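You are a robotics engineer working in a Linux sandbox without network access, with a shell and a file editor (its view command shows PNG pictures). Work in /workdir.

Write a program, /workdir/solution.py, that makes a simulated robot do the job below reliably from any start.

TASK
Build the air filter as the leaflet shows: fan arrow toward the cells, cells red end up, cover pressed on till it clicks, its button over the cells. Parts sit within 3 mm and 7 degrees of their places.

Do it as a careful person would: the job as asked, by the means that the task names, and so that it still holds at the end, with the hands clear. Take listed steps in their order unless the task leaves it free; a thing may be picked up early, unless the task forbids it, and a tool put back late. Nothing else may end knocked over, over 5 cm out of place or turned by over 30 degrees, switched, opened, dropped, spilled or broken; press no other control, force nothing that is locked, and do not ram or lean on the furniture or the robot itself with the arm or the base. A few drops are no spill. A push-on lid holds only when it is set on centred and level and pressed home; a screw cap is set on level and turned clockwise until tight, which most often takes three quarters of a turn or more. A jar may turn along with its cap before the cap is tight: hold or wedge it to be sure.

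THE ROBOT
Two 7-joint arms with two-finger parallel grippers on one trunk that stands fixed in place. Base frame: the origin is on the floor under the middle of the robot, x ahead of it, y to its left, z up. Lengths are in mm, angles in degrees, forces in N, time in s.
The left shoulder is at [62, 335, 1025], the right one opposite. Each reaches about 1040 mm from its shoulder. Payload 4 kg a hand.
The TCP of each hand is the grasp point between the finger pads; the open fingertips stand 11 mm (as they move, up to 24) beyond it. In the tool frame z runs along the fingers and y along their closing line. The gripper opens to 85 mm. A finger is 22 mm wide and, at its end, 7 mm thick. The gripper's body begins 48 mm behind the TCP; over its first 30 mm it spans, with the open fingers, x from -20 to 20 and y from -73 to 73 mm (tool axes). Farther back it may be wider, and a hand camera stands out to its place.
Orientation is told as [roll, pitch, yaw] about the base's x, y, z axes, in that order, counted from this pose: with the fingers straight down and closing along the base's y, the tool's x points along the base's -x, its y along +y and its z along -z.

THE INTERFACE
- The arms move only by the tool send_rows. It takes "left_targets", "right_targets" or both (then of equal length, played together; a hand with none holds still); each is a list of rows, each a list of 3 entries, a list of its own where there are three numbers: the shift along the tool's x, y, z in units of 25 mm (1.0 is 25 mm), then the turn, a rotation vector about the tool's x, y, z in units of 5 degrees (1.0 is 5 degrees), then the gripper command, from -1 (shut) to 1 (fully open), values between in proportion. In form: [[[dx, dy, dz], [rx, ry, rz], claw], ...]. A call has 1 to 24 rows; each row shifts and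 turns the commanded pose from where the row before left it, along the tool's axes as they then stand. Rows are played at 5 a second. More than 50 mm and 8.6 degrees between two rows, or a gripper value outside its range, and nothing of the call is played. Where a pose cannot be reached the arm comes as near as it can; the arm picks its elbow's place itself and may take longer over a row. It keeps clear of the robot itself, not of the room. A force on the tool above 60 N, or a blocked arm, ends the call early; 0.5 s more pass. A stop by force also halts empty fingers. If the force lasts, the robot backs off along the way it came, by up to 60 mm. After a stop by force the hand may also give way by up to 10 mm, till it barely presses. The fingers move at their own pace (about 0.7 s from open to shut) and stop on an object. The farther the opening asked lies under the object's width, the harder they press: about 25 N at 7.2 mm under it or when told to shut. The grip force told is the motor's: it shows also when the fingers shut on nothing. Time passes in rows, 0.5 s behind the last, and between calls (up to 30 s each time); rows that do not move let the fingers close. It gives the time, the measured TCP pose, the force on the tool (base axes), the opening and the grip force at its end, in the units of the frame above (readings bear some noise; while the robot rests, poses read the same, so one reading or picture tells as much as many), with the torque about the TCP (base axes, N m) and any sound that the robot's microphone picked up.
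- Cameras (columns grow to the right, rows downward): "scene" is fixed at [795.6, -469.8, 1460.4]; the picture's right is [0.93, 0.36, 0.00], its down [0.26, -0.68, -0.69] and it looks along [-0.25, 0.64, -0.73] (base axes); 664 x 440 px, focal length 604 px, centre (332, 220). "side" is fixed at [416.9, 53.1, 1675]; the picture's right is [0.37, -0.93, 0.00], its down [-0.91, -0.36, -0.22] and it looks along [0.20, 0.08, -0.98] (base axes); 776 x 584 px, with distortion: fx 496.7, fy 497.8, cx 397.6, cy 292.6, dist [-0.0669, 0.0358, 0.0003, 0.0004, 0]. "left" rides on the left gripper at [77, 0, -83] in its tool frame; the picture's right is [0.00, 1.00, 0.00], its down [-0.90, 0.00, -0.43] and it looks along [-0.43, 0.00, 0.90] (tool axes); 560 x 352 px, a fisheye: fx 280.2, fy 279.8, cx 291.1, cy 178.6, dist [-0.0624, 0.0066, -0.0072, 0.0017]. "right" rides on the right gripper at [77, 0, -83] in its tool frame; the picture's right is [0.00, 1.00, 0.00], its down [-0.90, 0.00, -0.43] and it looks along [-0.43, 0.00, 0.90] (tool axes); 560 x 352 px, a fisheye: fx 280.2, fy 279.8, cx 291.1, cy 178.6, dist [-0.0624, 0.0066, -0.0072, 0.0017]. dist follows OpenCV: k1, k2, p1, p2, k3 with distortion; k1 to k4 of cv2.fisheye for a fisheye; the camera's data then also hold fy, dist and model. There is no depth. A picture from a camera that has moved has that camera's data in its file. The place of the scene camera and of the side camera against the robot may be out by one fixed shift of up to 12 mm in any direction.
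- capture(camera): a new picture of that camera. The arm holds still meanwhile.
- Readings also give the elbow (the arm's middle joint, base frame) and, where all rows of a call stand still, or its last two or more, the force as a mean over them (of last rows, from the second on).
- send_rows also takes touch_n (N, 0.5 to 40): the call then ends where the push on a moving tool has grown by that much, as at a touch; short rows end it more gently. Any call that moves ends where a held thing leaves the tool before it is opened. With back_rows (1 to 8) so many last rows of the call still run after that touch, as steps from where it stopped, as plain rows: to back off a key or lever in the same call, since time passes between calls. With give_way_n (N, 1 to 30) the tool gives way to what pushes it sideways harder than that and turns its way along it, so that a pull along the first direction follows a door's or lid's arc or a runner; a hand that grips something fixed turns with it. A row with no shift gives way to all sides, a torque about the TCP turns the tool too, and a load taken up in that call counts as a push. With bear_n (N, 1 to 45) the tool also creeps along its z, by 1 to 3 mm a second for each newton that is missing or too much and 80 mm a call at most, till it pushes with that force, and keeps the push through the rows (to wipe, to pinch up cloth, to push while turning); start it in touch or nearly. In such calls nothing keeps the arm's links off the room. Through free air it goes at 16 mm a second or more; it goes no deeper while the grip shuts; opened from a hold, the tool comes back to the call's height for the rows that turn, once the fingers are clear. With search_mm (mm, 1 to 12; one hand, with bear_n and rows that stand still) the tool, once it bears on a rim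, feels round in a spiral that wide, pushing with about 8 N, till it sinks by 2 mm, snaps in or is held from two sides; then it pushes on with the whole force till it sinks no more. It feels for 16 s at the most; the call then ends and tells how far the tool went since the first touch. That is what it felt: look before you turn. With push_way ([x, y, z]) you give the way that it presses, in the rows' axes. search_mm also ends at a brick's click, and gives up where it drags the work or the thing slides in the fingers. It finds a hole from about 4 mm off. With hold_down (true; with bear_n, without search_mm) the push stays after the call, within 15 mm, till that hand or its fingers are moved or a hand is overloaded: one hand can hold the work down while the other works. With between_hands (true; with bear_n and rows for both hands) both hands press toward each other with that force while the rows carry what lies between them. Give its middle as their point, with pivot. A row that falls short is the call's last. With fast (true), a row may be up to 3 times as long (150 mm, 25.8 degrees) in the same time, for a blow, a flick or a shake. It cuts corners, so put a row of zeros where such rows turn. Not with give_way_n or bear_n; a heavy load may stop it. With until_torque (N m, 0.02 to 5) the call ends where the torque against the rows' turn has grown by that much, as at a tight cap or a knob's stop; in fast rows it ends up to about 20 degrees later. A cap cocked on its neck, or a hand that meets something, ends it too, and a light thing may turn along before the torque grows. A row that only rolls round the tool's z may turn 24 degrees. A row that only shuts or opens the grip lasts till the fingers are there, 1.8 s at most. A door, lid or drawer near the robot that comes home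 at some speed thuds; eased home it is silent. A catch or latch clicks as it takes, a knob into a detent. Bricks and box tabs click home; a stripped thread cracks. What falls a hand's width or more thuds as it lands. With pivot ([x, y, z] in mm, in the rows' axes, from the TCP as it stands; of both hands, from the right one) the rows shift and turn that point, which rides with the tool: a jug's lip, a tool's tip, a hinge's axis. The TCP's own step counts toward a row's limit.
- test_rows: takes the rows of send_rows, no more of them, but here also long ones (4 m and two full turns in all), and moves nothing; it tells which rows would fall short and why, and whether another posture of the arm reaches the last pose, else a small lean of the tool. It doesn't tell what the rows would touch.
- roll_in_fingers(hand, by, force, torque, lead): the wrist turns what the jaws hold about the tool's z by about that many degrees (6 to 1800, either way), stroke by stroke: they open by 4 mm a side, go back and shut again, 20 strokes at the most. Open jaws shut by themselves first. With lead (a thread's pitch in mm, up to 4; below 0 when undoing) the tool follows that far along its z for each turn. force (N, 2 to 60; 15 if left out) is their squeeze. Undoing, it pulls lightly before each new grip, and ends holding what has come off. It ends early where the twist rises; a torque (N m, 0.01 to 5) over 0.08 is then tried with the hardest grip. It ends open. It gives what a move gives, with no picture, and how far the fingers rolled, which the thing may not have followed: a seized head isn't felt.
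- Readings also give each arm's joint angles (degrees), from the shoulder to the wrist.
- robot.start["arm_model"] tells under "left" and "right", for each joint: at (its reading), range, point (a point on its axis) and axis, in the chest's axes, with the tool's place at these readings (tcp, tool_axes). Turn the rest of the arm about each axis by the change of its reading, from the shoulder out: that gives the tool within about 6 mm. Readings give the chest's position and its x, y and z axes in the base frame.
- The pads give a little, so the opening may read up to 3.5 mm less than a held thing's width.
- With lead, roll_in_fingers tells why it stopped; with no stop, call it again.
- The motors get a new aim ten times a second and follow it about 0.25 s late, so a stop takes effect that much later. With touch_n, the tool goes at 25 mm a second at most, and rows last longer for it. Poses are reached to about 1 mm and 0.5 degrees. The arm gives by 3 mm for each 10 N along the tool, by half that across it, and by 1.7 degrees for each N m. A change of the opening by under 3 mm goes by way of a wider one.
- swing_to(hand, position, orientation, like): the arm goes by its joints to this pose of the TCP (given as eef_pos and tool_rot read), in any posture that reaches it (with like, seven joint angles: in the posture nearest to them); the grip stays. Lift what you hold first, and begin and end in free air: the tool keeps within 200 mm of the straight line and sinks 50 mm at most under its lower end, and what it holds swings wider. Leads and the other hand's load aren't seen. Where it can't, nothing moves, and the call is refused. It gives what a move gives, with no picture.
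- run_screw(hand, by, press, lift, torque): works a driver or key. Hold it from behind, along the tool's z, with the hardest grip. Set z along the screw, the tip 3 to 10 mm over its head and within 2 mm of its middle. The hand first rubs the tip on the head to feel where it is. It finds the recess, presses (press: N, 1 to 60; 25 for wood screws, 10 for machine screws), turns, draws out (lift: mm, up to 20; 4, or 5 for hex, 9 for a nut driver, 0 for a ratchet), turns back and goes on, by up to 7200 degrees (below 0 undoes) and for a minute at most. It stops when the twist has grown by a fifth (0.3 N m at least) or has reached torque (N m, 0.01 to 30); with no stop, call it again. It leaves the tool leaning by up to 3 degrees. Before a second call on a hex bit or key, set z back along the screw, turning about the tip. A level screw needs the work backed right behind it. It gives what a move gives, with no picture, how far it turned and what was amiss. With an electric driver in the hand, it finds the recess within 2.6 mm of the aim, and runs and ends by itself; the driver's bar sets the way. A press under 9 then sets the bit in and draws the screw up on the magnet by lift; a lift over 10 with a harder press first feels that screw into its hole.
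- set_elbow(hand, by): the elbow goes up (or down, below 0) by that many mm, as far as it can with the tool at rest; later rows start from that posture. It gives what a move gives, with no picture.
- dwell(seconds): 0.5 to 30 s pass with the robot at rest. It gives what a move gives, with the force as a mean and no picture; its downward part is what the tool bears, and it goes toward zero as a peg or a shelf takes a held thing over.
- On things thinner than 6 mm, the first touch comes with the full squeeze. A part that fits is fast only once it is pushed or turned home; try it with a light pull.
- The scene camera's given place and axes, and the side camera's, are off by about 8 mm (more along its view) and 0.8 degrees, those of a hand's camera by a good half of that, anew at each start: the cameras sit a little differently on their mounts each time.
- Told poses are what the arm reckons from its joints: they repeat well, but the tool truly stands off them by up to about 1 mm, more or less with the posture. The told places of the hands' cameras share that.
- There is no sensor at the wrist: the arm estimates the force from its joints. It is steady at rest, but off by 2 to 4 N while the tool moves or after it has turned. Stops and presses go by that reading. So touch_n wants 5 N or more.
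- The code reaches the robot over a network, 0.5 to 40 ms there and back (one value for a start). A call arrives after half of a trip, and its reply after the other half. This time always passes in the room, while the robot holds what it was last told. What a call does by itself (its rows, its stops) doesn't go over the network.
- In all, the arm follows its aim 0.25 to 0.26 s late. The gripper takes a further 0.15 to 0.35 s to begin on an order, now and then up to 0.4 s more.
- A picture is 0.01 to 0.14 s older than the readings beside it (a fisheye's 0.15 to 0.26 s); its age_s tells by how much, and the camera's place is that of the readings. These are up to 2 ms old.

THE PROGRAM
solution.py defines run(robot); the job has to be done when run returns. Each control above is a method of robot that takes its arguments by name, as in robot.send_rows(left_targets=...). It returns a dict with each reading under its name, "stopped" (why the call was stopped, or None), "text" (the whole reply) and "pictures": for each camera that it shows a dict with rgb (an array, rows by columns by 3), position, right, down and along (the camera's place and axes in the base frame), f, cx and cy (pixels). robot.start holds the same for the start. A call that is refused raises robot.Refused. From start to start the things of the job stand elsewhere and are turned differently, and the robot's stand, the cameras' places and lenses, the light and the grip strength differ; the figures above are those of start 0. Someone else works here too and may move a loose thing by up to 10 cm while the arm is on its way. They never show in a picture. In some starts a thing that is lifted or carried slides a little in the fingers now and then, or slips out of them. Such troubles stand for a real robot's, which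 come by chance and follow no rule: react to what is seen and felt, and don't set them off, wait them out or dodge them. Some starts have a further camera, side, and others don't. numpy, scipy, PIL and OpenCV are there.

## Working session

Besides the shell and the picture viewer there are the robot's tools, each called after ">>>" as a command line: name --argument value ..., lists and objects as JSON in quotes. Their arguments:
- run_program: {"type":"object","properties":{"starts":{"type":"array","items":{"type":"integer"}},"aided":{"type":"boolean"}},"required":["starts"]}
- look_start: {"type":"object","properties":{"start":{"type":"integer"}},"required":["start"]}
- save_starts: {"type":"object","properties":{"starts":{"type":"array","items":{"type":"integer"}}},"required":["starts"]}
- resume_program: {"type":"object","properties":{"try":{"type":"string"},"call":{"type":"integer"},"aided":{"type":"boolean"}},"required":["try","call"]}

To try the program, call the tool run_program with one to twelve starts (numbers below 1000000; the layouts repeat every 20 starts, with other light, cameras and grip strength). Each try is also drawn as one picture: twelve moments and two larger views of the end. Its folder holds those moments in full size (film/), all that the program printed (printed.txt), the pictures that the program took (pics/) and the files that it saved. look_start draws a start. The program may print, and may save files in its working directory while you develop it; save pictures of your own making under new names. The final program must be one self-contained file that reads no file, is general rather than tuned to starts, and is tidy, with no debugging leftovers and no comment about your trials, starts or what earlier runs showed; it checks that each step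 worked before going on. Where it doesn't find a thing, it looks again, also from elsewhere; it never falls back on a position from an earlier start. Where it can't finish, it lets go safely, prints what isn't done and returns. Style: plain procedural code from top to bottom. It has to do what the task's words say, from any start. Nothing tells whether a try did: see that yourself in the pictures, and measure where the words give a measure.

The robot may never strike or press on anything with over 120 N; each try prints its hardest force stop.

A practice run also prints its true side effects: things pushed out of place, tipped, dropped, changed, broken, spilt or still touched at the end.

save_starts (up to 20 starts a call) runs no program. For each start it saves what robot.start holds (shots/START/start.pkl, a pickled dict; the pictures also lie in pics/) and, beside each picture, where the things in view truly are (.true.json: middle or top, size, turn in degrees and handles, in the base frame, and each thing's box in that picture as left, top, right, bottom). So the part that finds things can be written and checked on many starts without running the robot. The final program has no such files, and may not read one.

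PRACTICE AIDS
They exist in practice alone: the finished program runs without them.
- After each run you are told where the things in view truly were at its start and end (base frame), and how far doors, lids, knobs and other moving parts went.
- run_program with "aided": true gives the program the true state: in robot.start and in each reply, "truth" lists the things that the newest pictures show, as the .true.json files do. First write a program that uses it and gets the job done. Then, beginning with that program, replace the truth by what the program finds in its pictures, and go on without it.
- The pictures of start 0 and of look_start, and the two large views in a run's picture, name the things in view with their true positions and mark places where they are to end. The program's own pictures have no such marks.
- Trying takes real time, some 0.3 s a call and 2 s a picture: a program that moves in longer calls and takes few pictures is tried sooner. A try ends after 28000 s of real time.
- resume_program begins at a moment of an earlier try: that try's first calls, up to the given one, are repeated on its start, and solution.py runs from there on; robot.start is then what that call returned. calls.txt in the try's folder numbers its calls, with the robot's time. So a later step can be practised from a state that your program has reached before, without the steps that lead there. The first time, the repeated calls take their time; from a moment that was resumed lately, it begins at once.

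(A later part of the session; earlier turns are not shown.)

```bash
cd /workdir; cat dev/camera.py dev/vision.py
```

```text
# ---------------------------------------------------------------- the hand cameras

HUES = {"teal": (180, 18, 0.16), "blue": (128, 16, 0.17), "red": (-6, 15, 0.2), "green": (-118, 18, 0.22),
        "orange": (-42, 9, 0.3), "yellow": (-78, 12, 0.4)}  # middle, half width, least strength
FINGER_OUTLINE = [((-11, 43, -24), (-11, 43, 9)), ((-9, 43, 11), (8, 43, 11)), ((9.3, 44, 10), (9.3, 48.5, 10)),
                  ((9.3, 44, 10), (9.3, 48.5, 10)), ((11, 49.5, 6), (11, 49.5, 1))]


def camera(view):
    return view["told"] @ S["mount"][view["hand"]]


def project(view, points):
    x, y, z = np.moveaxis(apply(inv(camera(view)), points), -1, 0)
    k = list(view["dist"]) + [0] * 5
    if view["fisheye"]:
        radius = np.hypot(x, y) + 1e-9
        t = np.minimum(np.arctan2(radius, z), 1.35)
        scale = t * np.polyval([k[3], k[2], k[1], k[0], 1], t * t) / radius
    else:
        z = np.maximum(z, 0.6 * np.hypot(x, y) + 1e-9)
        scale = np.polyval([k[4], k[1], k[0], 1], (x * x + y * y) / (z * z)) / z
    return (np.stack([x * scale, y * scale], -1) * view["focal"] + view["centre"]).astype(np.float32)


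def sample(image, pixels):
    """Values of the image at an array of pixel positions; zero outside of it."""
    flat = pixels.reshape(-1, 2)
    grid = np.resize(flat, (len(flat) // 256 + 1, 256, 2))
    values = cv2.remap(image, grid, None, cv2.INTER_LINEAR).reshape(-1, *image.shape[2:])
    return values[:len(flat)].reshape(pixels.shape[:-1] + image.shape[2:])


def ramp(x, zero, one):
    return np.clip((x - zero) / (one - zero), 0, 1)


def peak_offset(before, at, after):
    return 0.5 * (before - after) / np.minimum(before - 2 * at + after, -1e-9)


def blank(view, clear, points):
    cv2.fillConvexPoly(clear, np.int32(np.round(cv2.convexHull(project(view, points)))), 0)


def mask_gripper(view):
    """Marks the pixels that show the room, and neither the fingers nor the rim of the lens."""
    clear = np.zeros(view["image"].shape[:2], np.uint8)
    cv2.circle(clear, np.int32(view["centre"]).tolist(), int(view["focal"][0] * (0.98 if view["fisheye"] else 3)), 1, -1)
    tip, half = fingertip(view["opening"]), view["opening"] / 2
    for side, (low, high) in itertools.product((-1, 1), (((-11, half, tip - 38), (11, half + 7, tip)),
                                                         ((-8, half, tip - 50), (8, half + 14, tip - 5)),
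                                                         ((-14, half + 4, -75), (15, half + 34, tip - 38)),
                                                         ((-19, 0, -85), (19, 72, -52)))):
        blank(view, clear, apply(view["tool"], box_grid(low, high) * (1, side, 1)))
    view["clear"] = np.float32(cv2.erode(clear, np.ones((7, 7)), borderValue=0))


def without(view, part):
    """The view with a held part blanked out."""
    clear = view["clear"].copy()
    blank(view, clear, apply(part["pose"], 1.06 * corners(part["kind"], 5)))
    return dict(view, clear=clear)


def colour_maps(image):
    """For each pixel, how well it matches each colour of the parts."""
    logs = np.log(image + 20)
    chroma = logs[..., 0] - logs[..., 1] + 1j * (logs[..., 2] - logs[..., 1])
    hue, strength, light = np.angle(chroma, deg=True), np.abs(chroma), image.mean(2)
    light = light / np.clip(np.median(light[light > 45]), 100, 160)
    maps = {name: ramp(strength, least, least + 0.08) * ramp(np.abs(wrap(hue - middle)), width + 10, width)
            for name, (middle, width, least) in HUES.items()}
    maps["black"] = ramp(light, 0.8, 0.6) * ramp(strength, 0.22, 0.14)
    maps["white"] = ramp(light, 0.6, 1.1) * ramp(strength, 0.34, 0.26)
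    return {name: np.float32(values) for name, values in maps.items()}


def new_view(picture, hand, pose, width):
    told = raised(shift(*picture["position"]), S["offset"][hand])
    told[:3, :3] = Rotation.from_matrix(np.array([picture[k] for k in ("right", "down", "along")]).T).as_matrix()
    image = cv2.GaussianBlur(np.float32(picture["rgb"]), (0, 0), 0.7)
    view = dict(hand=hand, told=told, tool=pose, opening=width, image=image, colours=colour_maps(image),
                focal=(picture["f"], picture.get("fy", picture["f"])), centre=(picture["cx"], picture["cy"]),
                dist=picture.get("dist", ()), fisheye=picture.get("model") == "fisheye")
    mask_gripper(view)
    return view


def look(hand):
    return new_view(S["robot"].capture(camera=hand)["pictures"][hand], hand, tool(hand), opening(hand))


def calibrate_on_fingers(views):
    """Shifts the camera on its mount until the open fingers' outline lies on their dark shapes."""
    view = views[0]
    light = np.log(np.max([other["image"].mean(2) for other in views], 0) + 20)
    edges = np.vstack([line(a, b, 1.5) for a, b in FINGER_OUTLINE])[:, :6]
    edges = np.vstack([edges, edges * (1, -1, 1, -1, 1, -1)])
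    points, best = apply(view["tool"], edges[:, :3]), np.zeros(3)
    along = project(view, apply(view["tool"], edges[:, :3] + edges[:, 3:])) - project(view, points)
    outward = np.float32(along[:, ::-1] * (1, -1) / norm(along, axis=1)[:, None])
    for span, step, gap in ((18, 1.5, 3), (2, 0.4, 1.5), (0.4, 0.1, 1)):
        tries = best + box_grid([-span] * 3, [span] * 3, int(2 * span / step) + 1)
        pixels = project(view, points - (tries @ camera(view)[:3, :3].T)[:, None])
        contrast = sample(light, pixels + gap * outward) - sample(light, pixels - gap * outward)
        best = tries[np.argmax(np.tanh(2 * contrast).mean(1))]
    S["mount"][view["hand"]] = S["mount"][view["hand"]] @ shift(*best)
    for view in views:
        mask_gripper(view)


# ---------------------------------------------------------------- models of the parts

def line(a, b, spacing=3.0):
    """Rows for points along an edge: the point, the edge's direction and, if it is rounded, the way out from its axis."""
    a, way = np.array(a, float), np.subtract(b, a)
    length = norm(way)
    count = max(1, round(length / spacing))
    return np.c_[a + np.outer((np.arange(count) + 0.5) / count, way), np.tile(way / length, (count, 1)), np.zeros((count, 3))]


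def loop(corners, z, spacing=3.0):
    corners = [(x, y, z) for x, y in corners]
    return np.vstack([line(a, b, spacing) for a, b in zip(corners, corners[1:] + corners[:1])])


def rectangle(x0, x1, half, z, spacing=3.0):
    return loop([(x0, -half), (x1, -half), (x1, half), (x0, half)], z, spacing)


def ring(x, radius, z, count=16):
    a = np.arange(count) * 2 * np.pi / count
    return np.c_[x + radius * np.cos(a), radius * np.sin(a), z + 0 * a, -np.sin(a), np.cos(a), np.zeros((count, 4))]


def box_edges(x, y, z0, z1, spacing, radius):
    """The twelve edges of a box, rounded by that radius."""
    posts = [line((i * x, j * y, z0), (i * x, j * y, z1), spacing) for i in (-1, 1) for j in (-1, 1)]
    edges = np.vstack([rectangle(-x, x, y, z0, spacing), rectangle(-x, x, y, z1, spacing)] + posts)
    edges[:, 6:] = radius * np.sign(edges[:, :3] - (0, 0, (z0 + z1) / 2)) * (edges[:, 3:6] == 0)
    return edges


def solid_box(low, high):
    """A convex solid, as rows of outward normal and distance."""
    return np.c_[np.vstack([np.eye(3), -np.eye(3)]), np.r_[high, -np.array(low)]]


def box_skin(half, inset=3):
    points = box_grid(inset - half, half - inset, 4)
    return np.unique([np.where(np.arange(3) == k, side * half, points) for k in range(3) for side in (-1, 1)], axis=0).reshape(-1, 3)[::3]


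def box_model(kind, colour, spacing, radius):
    half = np.array(SIZE[kind]) / 2
    return dict(edges=box_edges(*half[:2], -half[2], half[2], spacing, radius), solids=[solid_box(-half, half)],
                skin=[(colour, box_skin(half))])


def fan_model():
    model = box_model("fan", "blue", 3, 1.2)
    arrow = loop([(-5, -3.2), (-0.4, -3.2), (-0.4, -11), (7, 0), (-0.4, 11), (-0.4, 3.2), (-5, 3.2)], 20, 2)
    mouths = [ring(0, 17.7, x)[:, [2, 1, 0, 5, 4, 3, 6, 7, 8]] for x in (-7.5, 7.5)]
    points = model["skin"][0][1]
    frame = points[(norm(points[:, 1:], axis=1) > 20) & ((points[:, 2] < 20) | (np.abs(points[:, 1]) > 12))]
    return dict(model, edges=np.vstack([model["edges"], arrow] + mouths),
                skin=[("blue", frame), ("white", np.array([(1.5, y, 20) for y in (-5.5, -4.5, 4.5, 5.5)])),
                      ("blue", np.array([(-2.2, y, 20) for y in (-6.5, -5.5, 5.5, 6.5)]))])


def cover_model():
    model = box_model("cover", "white", 5, 0.9)
    return dict(model, edges=np.vstack([model["edges"], ring(44, 6.9, 15.6, 24)]),
                skin=model["skin"] + [("orange", ring(44, 3, 15.5, 6)[:, :3])])


def cell_model():
    sides = np.c_[ring(0, 1, 0, 24)[:, :3], np.full(24, 9.0)]
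    return dict(edges=np.vstack([ring(0, 8.9, -18.4), ring(0, 9, 11.5), ring(0, 8.9, 17.2), ring(0, 3.7, 18.7, 12)]),
                solids=[np.vstack([sides, (0, 0, 1, 17.2), (0, 0, -1, 18.5)])],
                skin=[("green", np.vstack([ring(0, 9.1, z, 12) for z in (-12, -4, 4)])[:, :3]),
                      ("red", np.vstack([ring(0, 6.3, 17.6, 8), ring(0, 9.1, 14.7, 12)])[:, :3])])


def housing_model():
    ledge, lip, sockets = 4.2, 11.7, (30.2, 53.1)
    walls = [((-65.5, 20.4, 0), (65.5, 23.5, lip)), ((-69.5, 20.4, -13), (69.5, 27, ledge)), ((20, 9.5, -13), (63, 21, 7))]
    walls += [((x0, -y1, z0), (x1, -y0, z1)) for (x0, y0, z0), (x1, y1, z1) in walls]
    ends = [((62.7, -23.5, 0), (65.5, 23.5, lip)), ((62.7, -27, -13), (69.5, 27, ledge))]
    ends += [((-x1, y0, z0), (-x0, y1, z1)) for (x0, y0, z0), (x1, y1, z1) in ends]
    inner = [((-69.5, -27, -13), (69.5, 27, -9.6)), ((16.8, -21, -13), (20.4, 21, 7)), ((39.8, -21, -13), (43.2, 21, 7))]
    edges = [box_edges(69.5, 27, -12, ledge, 4, 0), rectangle(-66, 66, 23.5, lip, 4), rectangle(-62.6, 62.6, 20.3, lip, 4),
             line((16.5, -20, 7.9), (16.5, 20, 7.9))]
    edges += [rectangle(x - 9.5, x + 9.5, 9.5, 7.9) for x in sockets] + [ring(x, 5.2, -9.5, 12) for x in sockets]
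    teal = [rectangle(-69.6, 69.6, 27.1, -5, 12), rectangle(-55, 8, 10, -8.9, 12), rectangle(-64, 64, 22, 12.5, 12)]
    return dict(edges=np.vstack(edges), solids=[solid_box(*box) for box in walls + ends + inner],
                skin=[("teal", np.vstack(teal)[:, :3]), ("yellow", np.vstack([ring(x, 2, -9.5, 4) for x in sockets])[:, :3])])


# Each model holds a part's edges, its convex solids and points of known colour, in the part's frame.
MODELS = {"housing": housing_model(), "dust filter": box_model("dust filter", "white", 3, 1.2), "fan": fan_model(),
          "carbon block": box_model("carbon block", "black", 3, 1.5), "cell": cell_model(), "cover": cover_model()}


def rebuild_housing():
    """Makes the housing's model show it with the parts that are in it."""
    model = housing_model()
    for kind, slot in S["placed"]:
        model["edges"] = np.vstack([model["edges"], MODELS[kind]["edges"] + np.r_[slot, np.zeros(6)]])
        model["solids"] += [np.c_[solid[:, :3], solid[:, 3] + solid[:, :3] @ slot] for solid in MODELS[kind]["solids"]]
        model["skin"] += [(colour, points + slot) for colour, points in MODELS[kind]["skin"]]
    MODELS["housing"] = model


def clearance(points, parts):
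    """Least distance from the points to the parts."""
    return min([(apply(inv(part["pose"]), points) @ solid[:, :3].T - solid[:, 3]).max(1).min()
                for part in parts for solid in MODELS[part["kind"]]["solids"]], default=np.inf)


# ---------------------------------------------------------------- fitting models to pictures

def in_sight(view, points, parts):
    """Which of the points the camera sees past the gripper and the parts."""
    eye = camera(view)[:3, 3]
    seen = sample(view["clear"], project(view, points)) > 0.99
    for part in parts:
        starts, end = apply(inv(part["pose"]), points), apply(inv(part["pose"]), eye)
        for solid in MODELS[part["kind"]]["solids"]:
            near, far = starts @ solid[:, :3].T - solid[:, 3] + 0.2, solid[:, :3] @ end - solid[:, 3] + 0.2
            crossing = near / (near - far + 1e-9)
            enter = np.where(near > 0, np.where(far > 0, 2, crossing), 0).max(1)
            seen &= enter > np.where((near <= 0) & (far > 0), crossing, 1).min(1)
    return seen


def visible_edges(view, part, others):
    """The points of the part's edges and outline that the view shows, and their directions."""
    edges, eye = MODELS[part["kind"]]["edges"], apply(inv(part["pose"]), camera(view)[:3, 3])
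    if part["kind"] == "cell" and norm(eye[:2]) > 12:
        flanks = np.arctan2(eye[1], eye[0]) + np.array([-1, 1]) * np.arccos(9 / norm(eye[:2]))
        edges = np.vstack([edges] + [line((x, y, -17), (x, y, 16)) for x, y in zip(9 * np.cos(flanks), 9 * np.sin(flanks))])
    points, ways, bulges = np.hsplit(edges[in_sight(view, apply(part["pose"], edges[:, :3]), [part] + others)], 3)
    across = np.cross(ways, points - eye)
    across /= norm(across, axis=1)[:, None] + 1e-9
    extent, radius = (across * bulges).sum(1), norm(bulges, axis=1) / np.sqrt(2)
    points = points - across * (extent - np.clip(extent, -radius, radius))[:, None]
    return apply(part["pose"], points), ways @ part["pose"][:3, :3].T


def edge_profiles(view, part, others, motions, reach):
    """The picture's gradient across each visible edge point, and how many pixels each motion shifts that point."""
    points, ways = visible_edges(view, part, others)
    pixels = project(view, points)
    along = project(view, points + ways) - pixels
    along /= norm(along, axis=1)[:, None] + 1e-6
    across = along[:, ::-1] * np.float32([1, -1])
    S["dbg"] = (pixels, across)
    slopes = np.array([((project(view, apply(T, points)) - pixels) * across).sum(1) for T in motions]).T
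    steps = np.arange(-reach - 0.5, reach + 0.75, 0.5, dtype=np.float32)[:, None]
    strip = sum(sample(view["image"], (pixels + k * along)[:, None] + steps * across[:, None]) for k in (-1, 0, 1)) / 3
    gradient = norm(strip[:, 2:] - strip[:, :-2], axis=2) / (strip[:, 1:-1].mean(2) + 150) * 250
    return gradient, slopes


def strength(gradient):
    return gradient ** 2 / (gradient ** 2 + 36)


def nearest_edges(gradient, tolerance):
    """For each profile, the offset of the edge that best fits its middle, and that edge's weight."""
    offsets = (np.arange(1, gradient.shape[1] - 1) - (gradient.shape[1] - 1) / 2) / 2
    before, at, after = gradient[:, :-2], gradient[:, 1:-1], gradient[:, 2:]
    offsets = offsets + np.clip(peak_offset(before, at, after), -1, 1) / 2
    weights = (at >= before) * (at > after) * strength(at) * np.exp(-(offsets / tolerance) ** 2 / 2)
    rows, best = np.arange(len(at)), weights.argmax(1)
    return offsets[rows, best], weights[rows, best]


def solve(slopes, offsets, weights, pull, spread):
    """Robust least squares step; pull is the way back to the prior, whose width is spread."""
    step = np.zeros(slopes.shape[1])
    for scale in (2.0, 1.0, 0.6, 0.6):
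        w = weights / (1 + ((offsets - slopes @ step) / scale) ** 2)
        step = np.linalg.solve(slopes.T @ (slopes * w[:, None]) + np.diag(spread ** -2.0), slopes.T @ (w * offsets) + pull / spread ** 2)
    return step


def match_quality(part, views, others):
    """From 0 to 1: how well the part's edges and colours show in the views; and how many edge points were in sight."""
    gradient = np.vstack([edge_profiles(view, part, others, [np.eye(4)], 2)[0] for view in views])
    if len(gradient) < 12:
        return 0.0, 0
    shares = []
    for colour, skin in MODELS[part["kind"]]["skin"]:
        points = apply(part["pose"], skin)
        values = np.hstack([sample(view["colours"][colour], project(view, points))[in_sight(view, points, [part] + others)] for view in views])
        shares.append((values.sum() + 0.7) / (len(values) + 1))
    if S.get("verbose"): S["detail"] = (nearest_edges(gradient, 1.0)[1].mean().round(2), np.round(shares, 2), len(gradient))
    return nearest_edges(gradient, 1.0)[1].mean() * np.prod(shares) ** (0.75 / len(shares)), len(gradient)


def fit(part, views, others, spread, axes=np.eye(3)):
    """The part moved onto its edges in the views, within about spread (mm and degrees) along and about the axes."""
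    spread = np.array(spread, float)
    free, frame = np.eye(6)[spread > 0], shift(*part["pose"][:3, 3])
    frame[:3, :3], spread = axes, spread[spread > 0]
    part, total, random = dict(part), np.zeros(len(spread)), np.random.default_rng(0)
    for searching, reach in ((spread.max() > 1.5, 24 if spread.max() > 1.5 else 4), (False, 3), (False, 2)):
        frame[:3, 3] = part["pose"][:3, 3]
        motions = [frame @ nudge(v) @ inv(frame) for v in free]
        gradient, slopes = map(np.vstack, zip(*(edge_profiles(view, part, others, motions, reach) for view in views)))
        if len(gradient) < 12:
            return dict(part, quality=0.0, seen=0)
        if searching:
            step, profile = np.zeros(len(spread)), np.float32(strength(gradient / 1.5))
            keep = random.permutation(len(profile))[:400]
            for width in (1.2, 0.5, 0.2):
                tries = np.vstack([step, step + width * spread * random.uniform(-1, 1, (300 * len(spread), len(spread)))])
                columns = np.clip(np.int32(2 * (tries @ slopes[keep].T + reach) + 0.5), 0, 4 * reach)
                step = tries[np.argmax(profile[keep, columns].mean(1) - 0.01 * ((tries / spread) ** 2).sum(1))]
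        else:
            step = solve(slopes, *nearest_edges(gradient, reach / 2), -total, spread)
        total += step
        part["pose"] = frame @ nudge(step @ free) @ inv(frame) @ part["pose"]
    part["quality"], part["seen"] = match_quality(part, views, others)
    return part


def level_grid(centre, half, step, height):
    x, y = np.meshgrid(*(centre[k] + np.arange(-half, half + step / 2, step) for k in (0, 1)))
    return np.dstack([x, y, np.full_like(x, height)])


def plan_maps(views, grid, colours):
    """On a level grid, averaged over the views: the match to the colours, and edges as numbers of doubled direction."""
    paint, edges, total = 0, 0, 0.15
    for view in views:
        pixels, way = project(view, grid), camera(view)[:3, 3] - grid
        weight = sample(view["clear"], pixels) * (way[..., 2] / norm(way, axis=2)) ** 2
        image = sample(view["image"], pixels)
        slope = cv2.Sobel(image, -1, 1, 0) + 1j * cv2.Sobel(image, -1, 0, 1)
        edges = edges + weight * (slope ** 2).sum(2) / ((np.abs(slope) ** 2).sum(2) + 80 ** 2)
        paint = paint + weight * sample(sum(view["colours"][name] for name in colours), pixels)
        total = total + weight
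    return np.float32(paint / total), edges / total


def candidates(kind, rest, views, centre, half, count):
    """The likeliest poses of a part that rests on the table in that attitude, found by its top face."""
    length, width, height = np.abs(rest[:3, :3]) @ SIZE[kind]
    round_top = kind == "cell" and height > 30
    top = {"housing": 20, "cover": height - 1, "cell": height - 1 if round_top else 10}.get(kind, height)
    grid = level_grid(centre, half, 2, S["table"] + top)
    paint, edges = plan_maps(views, grid, ["red"] if round_top else TOP_COLOURS[kind])
    size = int(np.hypot(length, width) / 4) + 3
    offsets = np.add.outer(1j * np.arange(-size, size + 1), np.arange(-size, size + 1)) * 2
    yaws, scores = [0] if round_top else np.arange(0, 180, 4 if length > 100 else 10), []
    for yaw in yaws:
        spin = np.exp(1j * np.radians(yaw))
        x, y = (offsets / spin).real, (offsets / spin).imag
        inside = np.float32((np.abs(x) < length / 2 - 1) & (np.abs(y) < width / 2 - 1))
        score = cv2.filter2D(paint, -1, inside / inside.sum()).clip(0, 1)
        if round_top:
            scores.append(score - cv2.blur(paint, (25, 25)))
            continue
        aligned = np.float32((edges / spin ** 2).real)
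        for u, v, a, b, sign in ((x, y, length, width, 1), (y, x, width, length, -1)):
            for side in (-1, 1):
                kernel = np.float32(np.exp(-((u - side * a / 2) / 2) ** 2) * (np.abs(v) < b / 2))
                score = score * (cv2.filter2D(sign * aligned, -1, kernel / kernel.sum()).clip(0, 1) + 0.1) ** 0.35
        scores.append(score)
    best, yaw, found = np.max(scores, 0), np.argmax(scores, 0), []
    for _ in range(count):
        at = np.unravel_index(best.argmax(), best.shape)
        if best[at] > 0.03:
            found.append(dict(kind=kind, vote=best[at], pose=shift(*grid[at][:2], S["table"] + height / 2) @ turn("z", yaws[yaw[at]]) @ rest))
        cv2.circle(best, (int(at[1]), int(at[0])), 8, 0, -1)
    return found


TOP_COLOURS = {"housing": ["teal"], "dust filter": ["white"], "carbon block": ["black"], "fan": ["blue"], "cell": ["red", "green"], "cover": ["white"]}
ON_TABLE = (4, 4, 0, 0, 0, 6)


def find_table(views):
    """Sets the table's height from the housing, whose colour the views share at one height only."""
    centre = np.mean([view["tool"][:3, 3] for view in views], 0)
    heights = centre[2] - np.arange(120, 400, 10)
    votes = [cv2.GaussianBlur(plan_maps(views, level_grid(centre, 402, 6, z), ["teal"])[0] ** 2, (0, 0), 4).max() for z in heights]
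    fits = []
    for S["table"] in heights[np.argmax(votes)] - (20, 10, 0):
        fits += [fit(part, views, [], (4, 4, 7, 0, 0, 6)) for part in candidates("housing", np.eye(4), views, centre, 400, 1)]
    if fits:
        S["table"] = max(fits, key=lambda part: part["quality"])["pose"][2, 3] - SIZE["housing"][2] / 2
    return bool(fits)


def adjust(views, parts, reaches):
    """Fits the cameras' mounts, the table's height and the standing parts' places together."""
    spread = np.r_[[2, 2, 2, 0.5, 0.5, 0.5] * 2, 3, [3, 3, 4] * len(parts)]
    for reach in reaches:
        rows = []
        for view, (k, part) in itertools.product(views, enumerate(parts)):
            eye, middle, first = camera(view), shift(*part["pose"][:3, 3]), 6 * HANDS.index(view["hand"])
            motions = [eye @ nudge(-v) @ inv(eye) for v in np.eye(6)] + [middle @ nudge(v) @ inv(middle) for v in np.eye(6)[[2, 0, 1, 5]]]
            gradient, slopes = edge_profiles(view, part, [other for other in parts if other is not part], motions, reach)
            row = np.zeros((len(slopes), len(spread)))
            row[:, np.r_[first:first + 6, 12, 13 + 3 * k:16 + 3 * k]] = slopes
            rows.append((row, *nearest_edges(gradient, reach / 2)))
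        step = solve(*map(np.concatenate, zip(*rows)), 0 * spread, spread)
        for hand, v in zip(HANDS, step[:12].reshape(2, 6)):
            S["mount"][hand] = S["mount"][hand] @ nudge(v)
        S["table"] += step[12]
        for part, (x, y, yaw) in zip(parts, step[13:].reshape(-1, 3)):
            part["pose"] = shift(*part["pose"][:3, 3] + (x, y, step[12])) @ turn("z", yaw) @ shift(*-part["pose"][:3, 3]) @ part["pose"]
```

```bash
cd /workdir; cat dev/search.py dev/plan.py
```

```text
# ---------------------------------------------------------------- finding the parts

LEAST = {"housing": 0.22, "cover": 0.22, "carbon block": 0.36, "fan": 0.23, "cell": 0.2, "dust filter": 0.3}
SURVEY = [(480, 170, 955, 30), (620, 180, 970, 100), (680, 100, 945, 180), (600, 0, 970, 255), (470, 40, 945, 325)]
CLOSE_UPS = [(320, -20, 95), (250, 0, 85), (180, 20, 85), (110, 0, 85), (40, 0, 105)]  # twist, lean, height
FALLEN = {"housing": [], "cover": [], "dust filter": [turn("y", 90)], "carbon block": [turn("y", 90)],
          "fan": [turn("y", 90), turn("y", -90), turn("x", 90)], "cell": [turn("y", 90)]}


def others(part):
    return [other for other in S["parts"] if other is not part]


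def spun(pose, degrees):
    return shift(*pose[:3, 3]) @ turn("z", degrees) @ shift(*-pose[:3, 3]) @ pose


def best_fit(part, views, around):
    """The part fitted where it rests, turned whichever way round matches best."""
    kind, upright = part["kind"], slant(part["pose"]) < 45
    if kind == "cell" and upright:
        return fit(part, views, around, (4, 4, 0, 0, 0, 0))
    spins = [0] if kind in ("dust filter", "carbon block") else [0, 180]
    if kind == "fan" and abs(part["pose"][2, 0]) > 0.7:
        spins = [0, 90, 180, 270]
    fits = [fit(dict(part, pose=spun(part["pose"], spin)), views, around, ON_TABLE) for spin in spins]
    return max(fits, key=lambda found: found["quality"])


def confirm(part, views):
    """Refits the part where it is thought to be; False if the views don't show it there."""
    found = best_fit(part, views, [other for other in others(part) if other is not S["held"]])
    if found["quality"] >= LEAST[part["kind"]]:
        part.update(found)
    return found["quality"] >= LEAST[part["kind"]]


def detect(kind, views, around, centre, half, rests):
    """Parts of that kind that the views show apart from the known ones, the best match first."""
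    guesses = [guess for rest in rests for guess in candidates(kind, rest, views, centre, half, 6 if kind == "dust filter" else 4)]
    fits = [best_fit(guess, views, around) for guess in guesses if clearance(guess["pose"][None, :3, 3], around) > 3]
    return sorted((found for found in fits if found["quality"] >= LEAST[kind]), key=lambda found: -found["quality"])


def sweep(hand, offset=0):
    """Pictures of the whole work area from one hand."""
    side, views = 1 if hand == "left" else -1, []
    free_hand(hand)
    for x, y, z, twist in SURVEY:
        pose = facing(hand, (x - offset, 20 + side * (y - offset), z), 180 + side * (twist - 180))
        travel(hand, pulled_in(hand, pose, 705))
        views.append(look(hand))
    return views


def take_stock():
    """Finds the table and the parts, and how the cameras sit on the hands. False if there is no housing."""
    views = []
    for offset in (0, 60):
        for hand in HANDS:
            views += sweep(hand, offset)
            calibrate_on_fingers([view for view in views if view["hand"] == hand])
        found = find_table(views) and detect("housing", views, [], WORK_AREA, 400, [np.eye(4)])
        if found:
            break
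    else:
        return False
    S["housing"] = found[0]
    S["parts"] = [found[0]]
    for kind in ("cover", "carbon block", "fan", "cell", "dust filter"):
        wanted = sum(step[0] == kind for step in STEPS)
        for part in detect(kind, views, S["parts"], WORK_AREA, 400, [np.eye(4)]):
            if wanted and clearance(part["pose"][None, :3, 3], S["parts"]) > 3:
                S["parts"].append(part)
                wanted -= 1
        if kind in ("cover", "cell"):
            adjust(views, S["parts"], (5, 4, 3, 2))
    places = np.float32([part["pose"][:2, 3] for part in S["parts"]])
    S["bench"] = cv2.convexHull(places)
    heights = {}
    for hand in HANDS[::-1]:
        free_hand(hand)
        own = [view for view in views if view["hand"] == hand]
        for twist, lean, height in CLOSE_UPS:
            spot = pulled_in(hand, tool_at((*places.mean(0), S["table"] + height), 0), 620)[:3, 3]
            travel(hand, facing(hand, spot, twist if hand == "left" else 360 - twist, lean) @ shift(25, 0, 0))
            own.append(look(hand))
        adjust(own, S["parts"], (6, 5, 4, 3, 3, 2, 2))
        heights[hand] = S["table"]
    S["offset"] = {hand: S["table"] - heights[hand] for hand in HANDS}
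    return True


def relocate(part, hand):
    """Looks for a part that isn't where it was: close by first, then all over. False if it isn't found."""
    kind, centre, views = part["kind"], part["pose"][:3, 3], []
    around = [other for other in others(part) if other is not S["held"]]
    for height, twists in ((130, (180, 60, 300)), (200, (120, 240))):
        for twist in twists:
            pose = facing(hand, (*centre[:2], S["table"] + height), twist) @ shift(-20, 0, 0)
            travel(hand, pulled_in(hand, pose, 705))
            views.append(look_past_load(hand))
        found = detect(kind, views, around, centre, height + 20, [np.eye(4)] + FALLEN[kind])
        if found:
            part.update(found[0])
            return True
    return not S["held"] and search_everywhere(part)


def search_everywhere(part):
    views = sweep("left", 30) + sweep("right", 30)
    found = detect(part["kind"], views, others(part), WORK_AREA, 400, [np.eye(4)] + FALLEN[part["kind"]])
    if found:
        part.update(found[0])
    return bool(found)


def look_past_load(hand):
    """A picture; a held part is checked in it for having slid, and then blanked out."""
    view, part = look(hand), S["held"]
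    if not part:
        return view
    part["pose"] = view["tool"] @ part["in hand"]
    before = match_quality(part, [view], [])[0]
    slid = fit(part, [view], [], (4, 0, 9, 0, 6, 0), view["tool"][:3, :3])
    if slid["quality"] > 1.2 * before + 0.02:
        part.update(slid, **{"in hand": inv(view["tool"]) @ slid["pose"]})
    return without(view, part)


WORK_AREA = (600, 20)


# ---------------------------------------------------------------- choosing how to grip and where to put down

CUBE = [nudge(np.r_[0, 0, 0, spin.as_rotvec(degrees=True)]) for spin in Rotation.create_group("O")]
WRIST_POINTS = np.vstack([[(50 * np.cos(a), 50 * np.sin(a), z) for a in np.arange(12) * np.pi / 6 for z in (-85, -130, -200)],
                          box_grid((-24, -77, -80), (24, 77, -45), 4),
                          apply(shift(77, 0, -83) @ turn("y", -25), box_grid((-26, -26, -42), (32, 26, 8), 4))])


def gripper_points(width):
    tip, half = fingertip(width), width / 2
    points = [(x, side * (half + out), tip - back) for side in (-1, 1) for x in (-11, -4, 4, 11)
              for back in range(0, 40, 6) for out in (0, 7 + back / 5)]
    points += [(x, side * (half + out), tip - 44) for side in (-1, 1) for x in (-18, 18) for out in (8, 26)]
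    return np.vstack([points, WRIST_POINTS])


def strain(hand, T):
    """How near the arm comes to its limits at T and above it; infinite beyond them."""
    if not (in_reach(hand, T) and in_reach(hand, raised(T, LIFT))):
        return np.inf
    reach, _, twist = posture(hand, T)
    across = -T[1, 3] if hand == "left" else T[1, 3]
    return max(0, abs(twist - 180) - 130) / 5 + max(0, reach - 690) / 8 + max(0, across - 100) / 30 + slant(T) ** 2 / 40 + slant(T) / 4


def crowding(T, width, around):
    """How near the gripper comes to the parts at T; infinite if it would touch them or the table."""
    points = apply(T, gripper_points(width))
    room = clearance(points, [part for part in around if norm(part["pose"][:2, 3] - T[:2, 3]) < 260])
    return 20 / room if room > 1.2 and points[:, 2].min() > S["table"] + 1.5 else np.inf


def uprightness(kind, pose):
    return abs(pose[2, 2]) if kind in ("dust filter", "carbon block") else pose[2, 2]


def grasps(part, around):
    """The ways to grip the part from above, cheapest first. A way's frame has the fingers closing along its y."""
    kind, pose, ways = part["kind"], part["pose"], []
    upright = uprightness(kind, pose) > 0.7
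    upmost = max((pose @ cube)[2, 2] for cube in CUBE) - 1e-6
    for spin, cube in itertools.product(range(0, 90, 18) if kind == "cell" and slant(pose) < 45 else [0], CUBE):
        size = np.abs(cube[:3, :3].T) @ SIZE[kind]
        if (pose @ cube)[2, 2] < upmost or size[1] > 60:
            continue
        frame = turn("z", spin) @ cube
        depth = {"cell": 12.5, "cover": 20}.get(kind, 14.5) if upright else min(size[2] - 2.5, 20)
        for lean, along in itertools.product(range(-36, 37, 6) if upright else range(-60, 61, 10), (0, -3, 3, -6, 6)):
            height = size[2] / 2 - depth + 11 * abs(np.sin(np.radians(lean)))
            grip = frame @ tool_at((along, 0, height), 0, lean) @ shift(0, 0, -fingertip(size[1]))
            costs = {hand: strain(hand, pose @ grip) + abs(along) for hand in HANDS}
            if min(costs.values()) < np.inf:
                crowded = 2 * crowding(pose @ grip, size[1] + 14, around)
                ways += [dict(hand=hand, frame=frame, grip=grip, size=size, cost=cost + crowded) for hand, cost in costs.items()]
    return sorted((way for way in ways if way["cost"] < np.inf), key=lambda way: way["cost"])


def seat_cost(kind, way, T):
    """The cost of working at the housing with the tool at T."""
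    cost = strain(way["hand"], T)
    if cost < np.inf and kind != "cover":
        cost += max(crowding(T, way["size"][1] + wider, [S["housing"]]) for wider in (0, 8))
    return cost


def plan_insertion(kind, slot, ways):
    """The cheapest of the ways that goes straight into the slot, with the part's seat in the housing's frame."""
    best = None
    for way, flip in itertools.product(ways, (0, 180)):
        if best and way["cost"] > best["cost"]:
            break
        seat = shift(*slot) @ turn("z", flip) @ inv(way["frame"])
        lengthwise = {"cell": 1, "fan": seat[0, 0], "cover": seat[0, 0]}.get(kind, abs(seat[0, 0]))
        if min(lengthwise, uprightness(kind, seat)) > 0.9:
            cost = way["cost"] + seat_cost(kind, way, S["housing"]["pose"] @ seat @ way["grip"])
            if cost < (best["cost"] if best else np.inf):
                best = dict(way, seat=seat, cost=cost)
    return best


def free_spots(kind, around):
    """Roomy places among those that the parts came from, as near to both shoulders as can be."""
    grid = level_grid(S["bench"].mean((0, 1)), 240, 30, S["table"] + 10).reshape(-1, 3)
    spots = [(max(norm(spot - S["shoulder"][hand]) for hand in HANDS), clearance(spot[None], around) - norm(SIZE[kind][:2]) / 2, spot)
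             for spot in grid if cv2.pointPolygonTest(S["bench"], spot[:2].tolist(), True) > -10]
    spots.sort(key=lambda spot: max(spot[0], 680) / 3 - min(spot[1], 60))
    return [spot for _, room, spot in spots if room > 15][:6]


def plan_set_downs(kind, ways, around):
    """Ways to put the part on the table, tipped by each way's tip, cheapest first."""
    plans = []
    for (rank, spot), yaw in itertools.product(enumerate(free_spots(kind, around)), range(0, 360, 30)):
        options = []
        for way in ways:
            height = way["size"][0 if way["tip"] else 2]
            goal = shift(*spot[:2], S["table"] + height / 2) @ turn("z", yaw) @ turn("y", way["tip"]) @ inv(way["frame"])
            cost = strain(way["hand"], goal @ way["grip"])
            if cost < np.inf:
                cost += way["cost"] + rank + crowding(goal @ way["grip"], way["size"][1] + 14, around)
                options.append(dict(way, goal=goal, cost=cost))
        plans += sorted(options, key=lambda plan: plan["cost"])[:1]
    return sorted((plan for plan in plans if plan["cost"] < np.inf), key=lambda plan: plan["cost"])


def plan_move(part, slot, around, relay=True):
    """The next move for the part: into its slot, or upright again, or to a place from which one of these works."""
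    kind, ways = part["kind"], grasps(part, around)
    plan = plan_insertion(kind, slot, ways)
    if plan:
        return plan
    tipping = [dict(way, tip=tip) for way in ways for tip in (-90, 90)
               if uprightness(kind, turn("y", tip) @ inv(way["frame"])) > uprightness(kind, inv(way["frame"])) + 0.5
               and (turn("y", tip) @ inv(way["frame"]) @ way["grip"])[2, 2] < -0.49]
    plans = plan_set_downs(kind, tipping[:24], around) if tipping else []
    if plans or not relay:
        return plans[0] if plans else None
    plans = plan_set_downs(kind, [dict(way, tip=0) for way in ways[:8]], around)
    return next((plan for plan in plans[:30] if plan_move(dict(part, pose=plan["goal"]), slot, around, False)), None)
```

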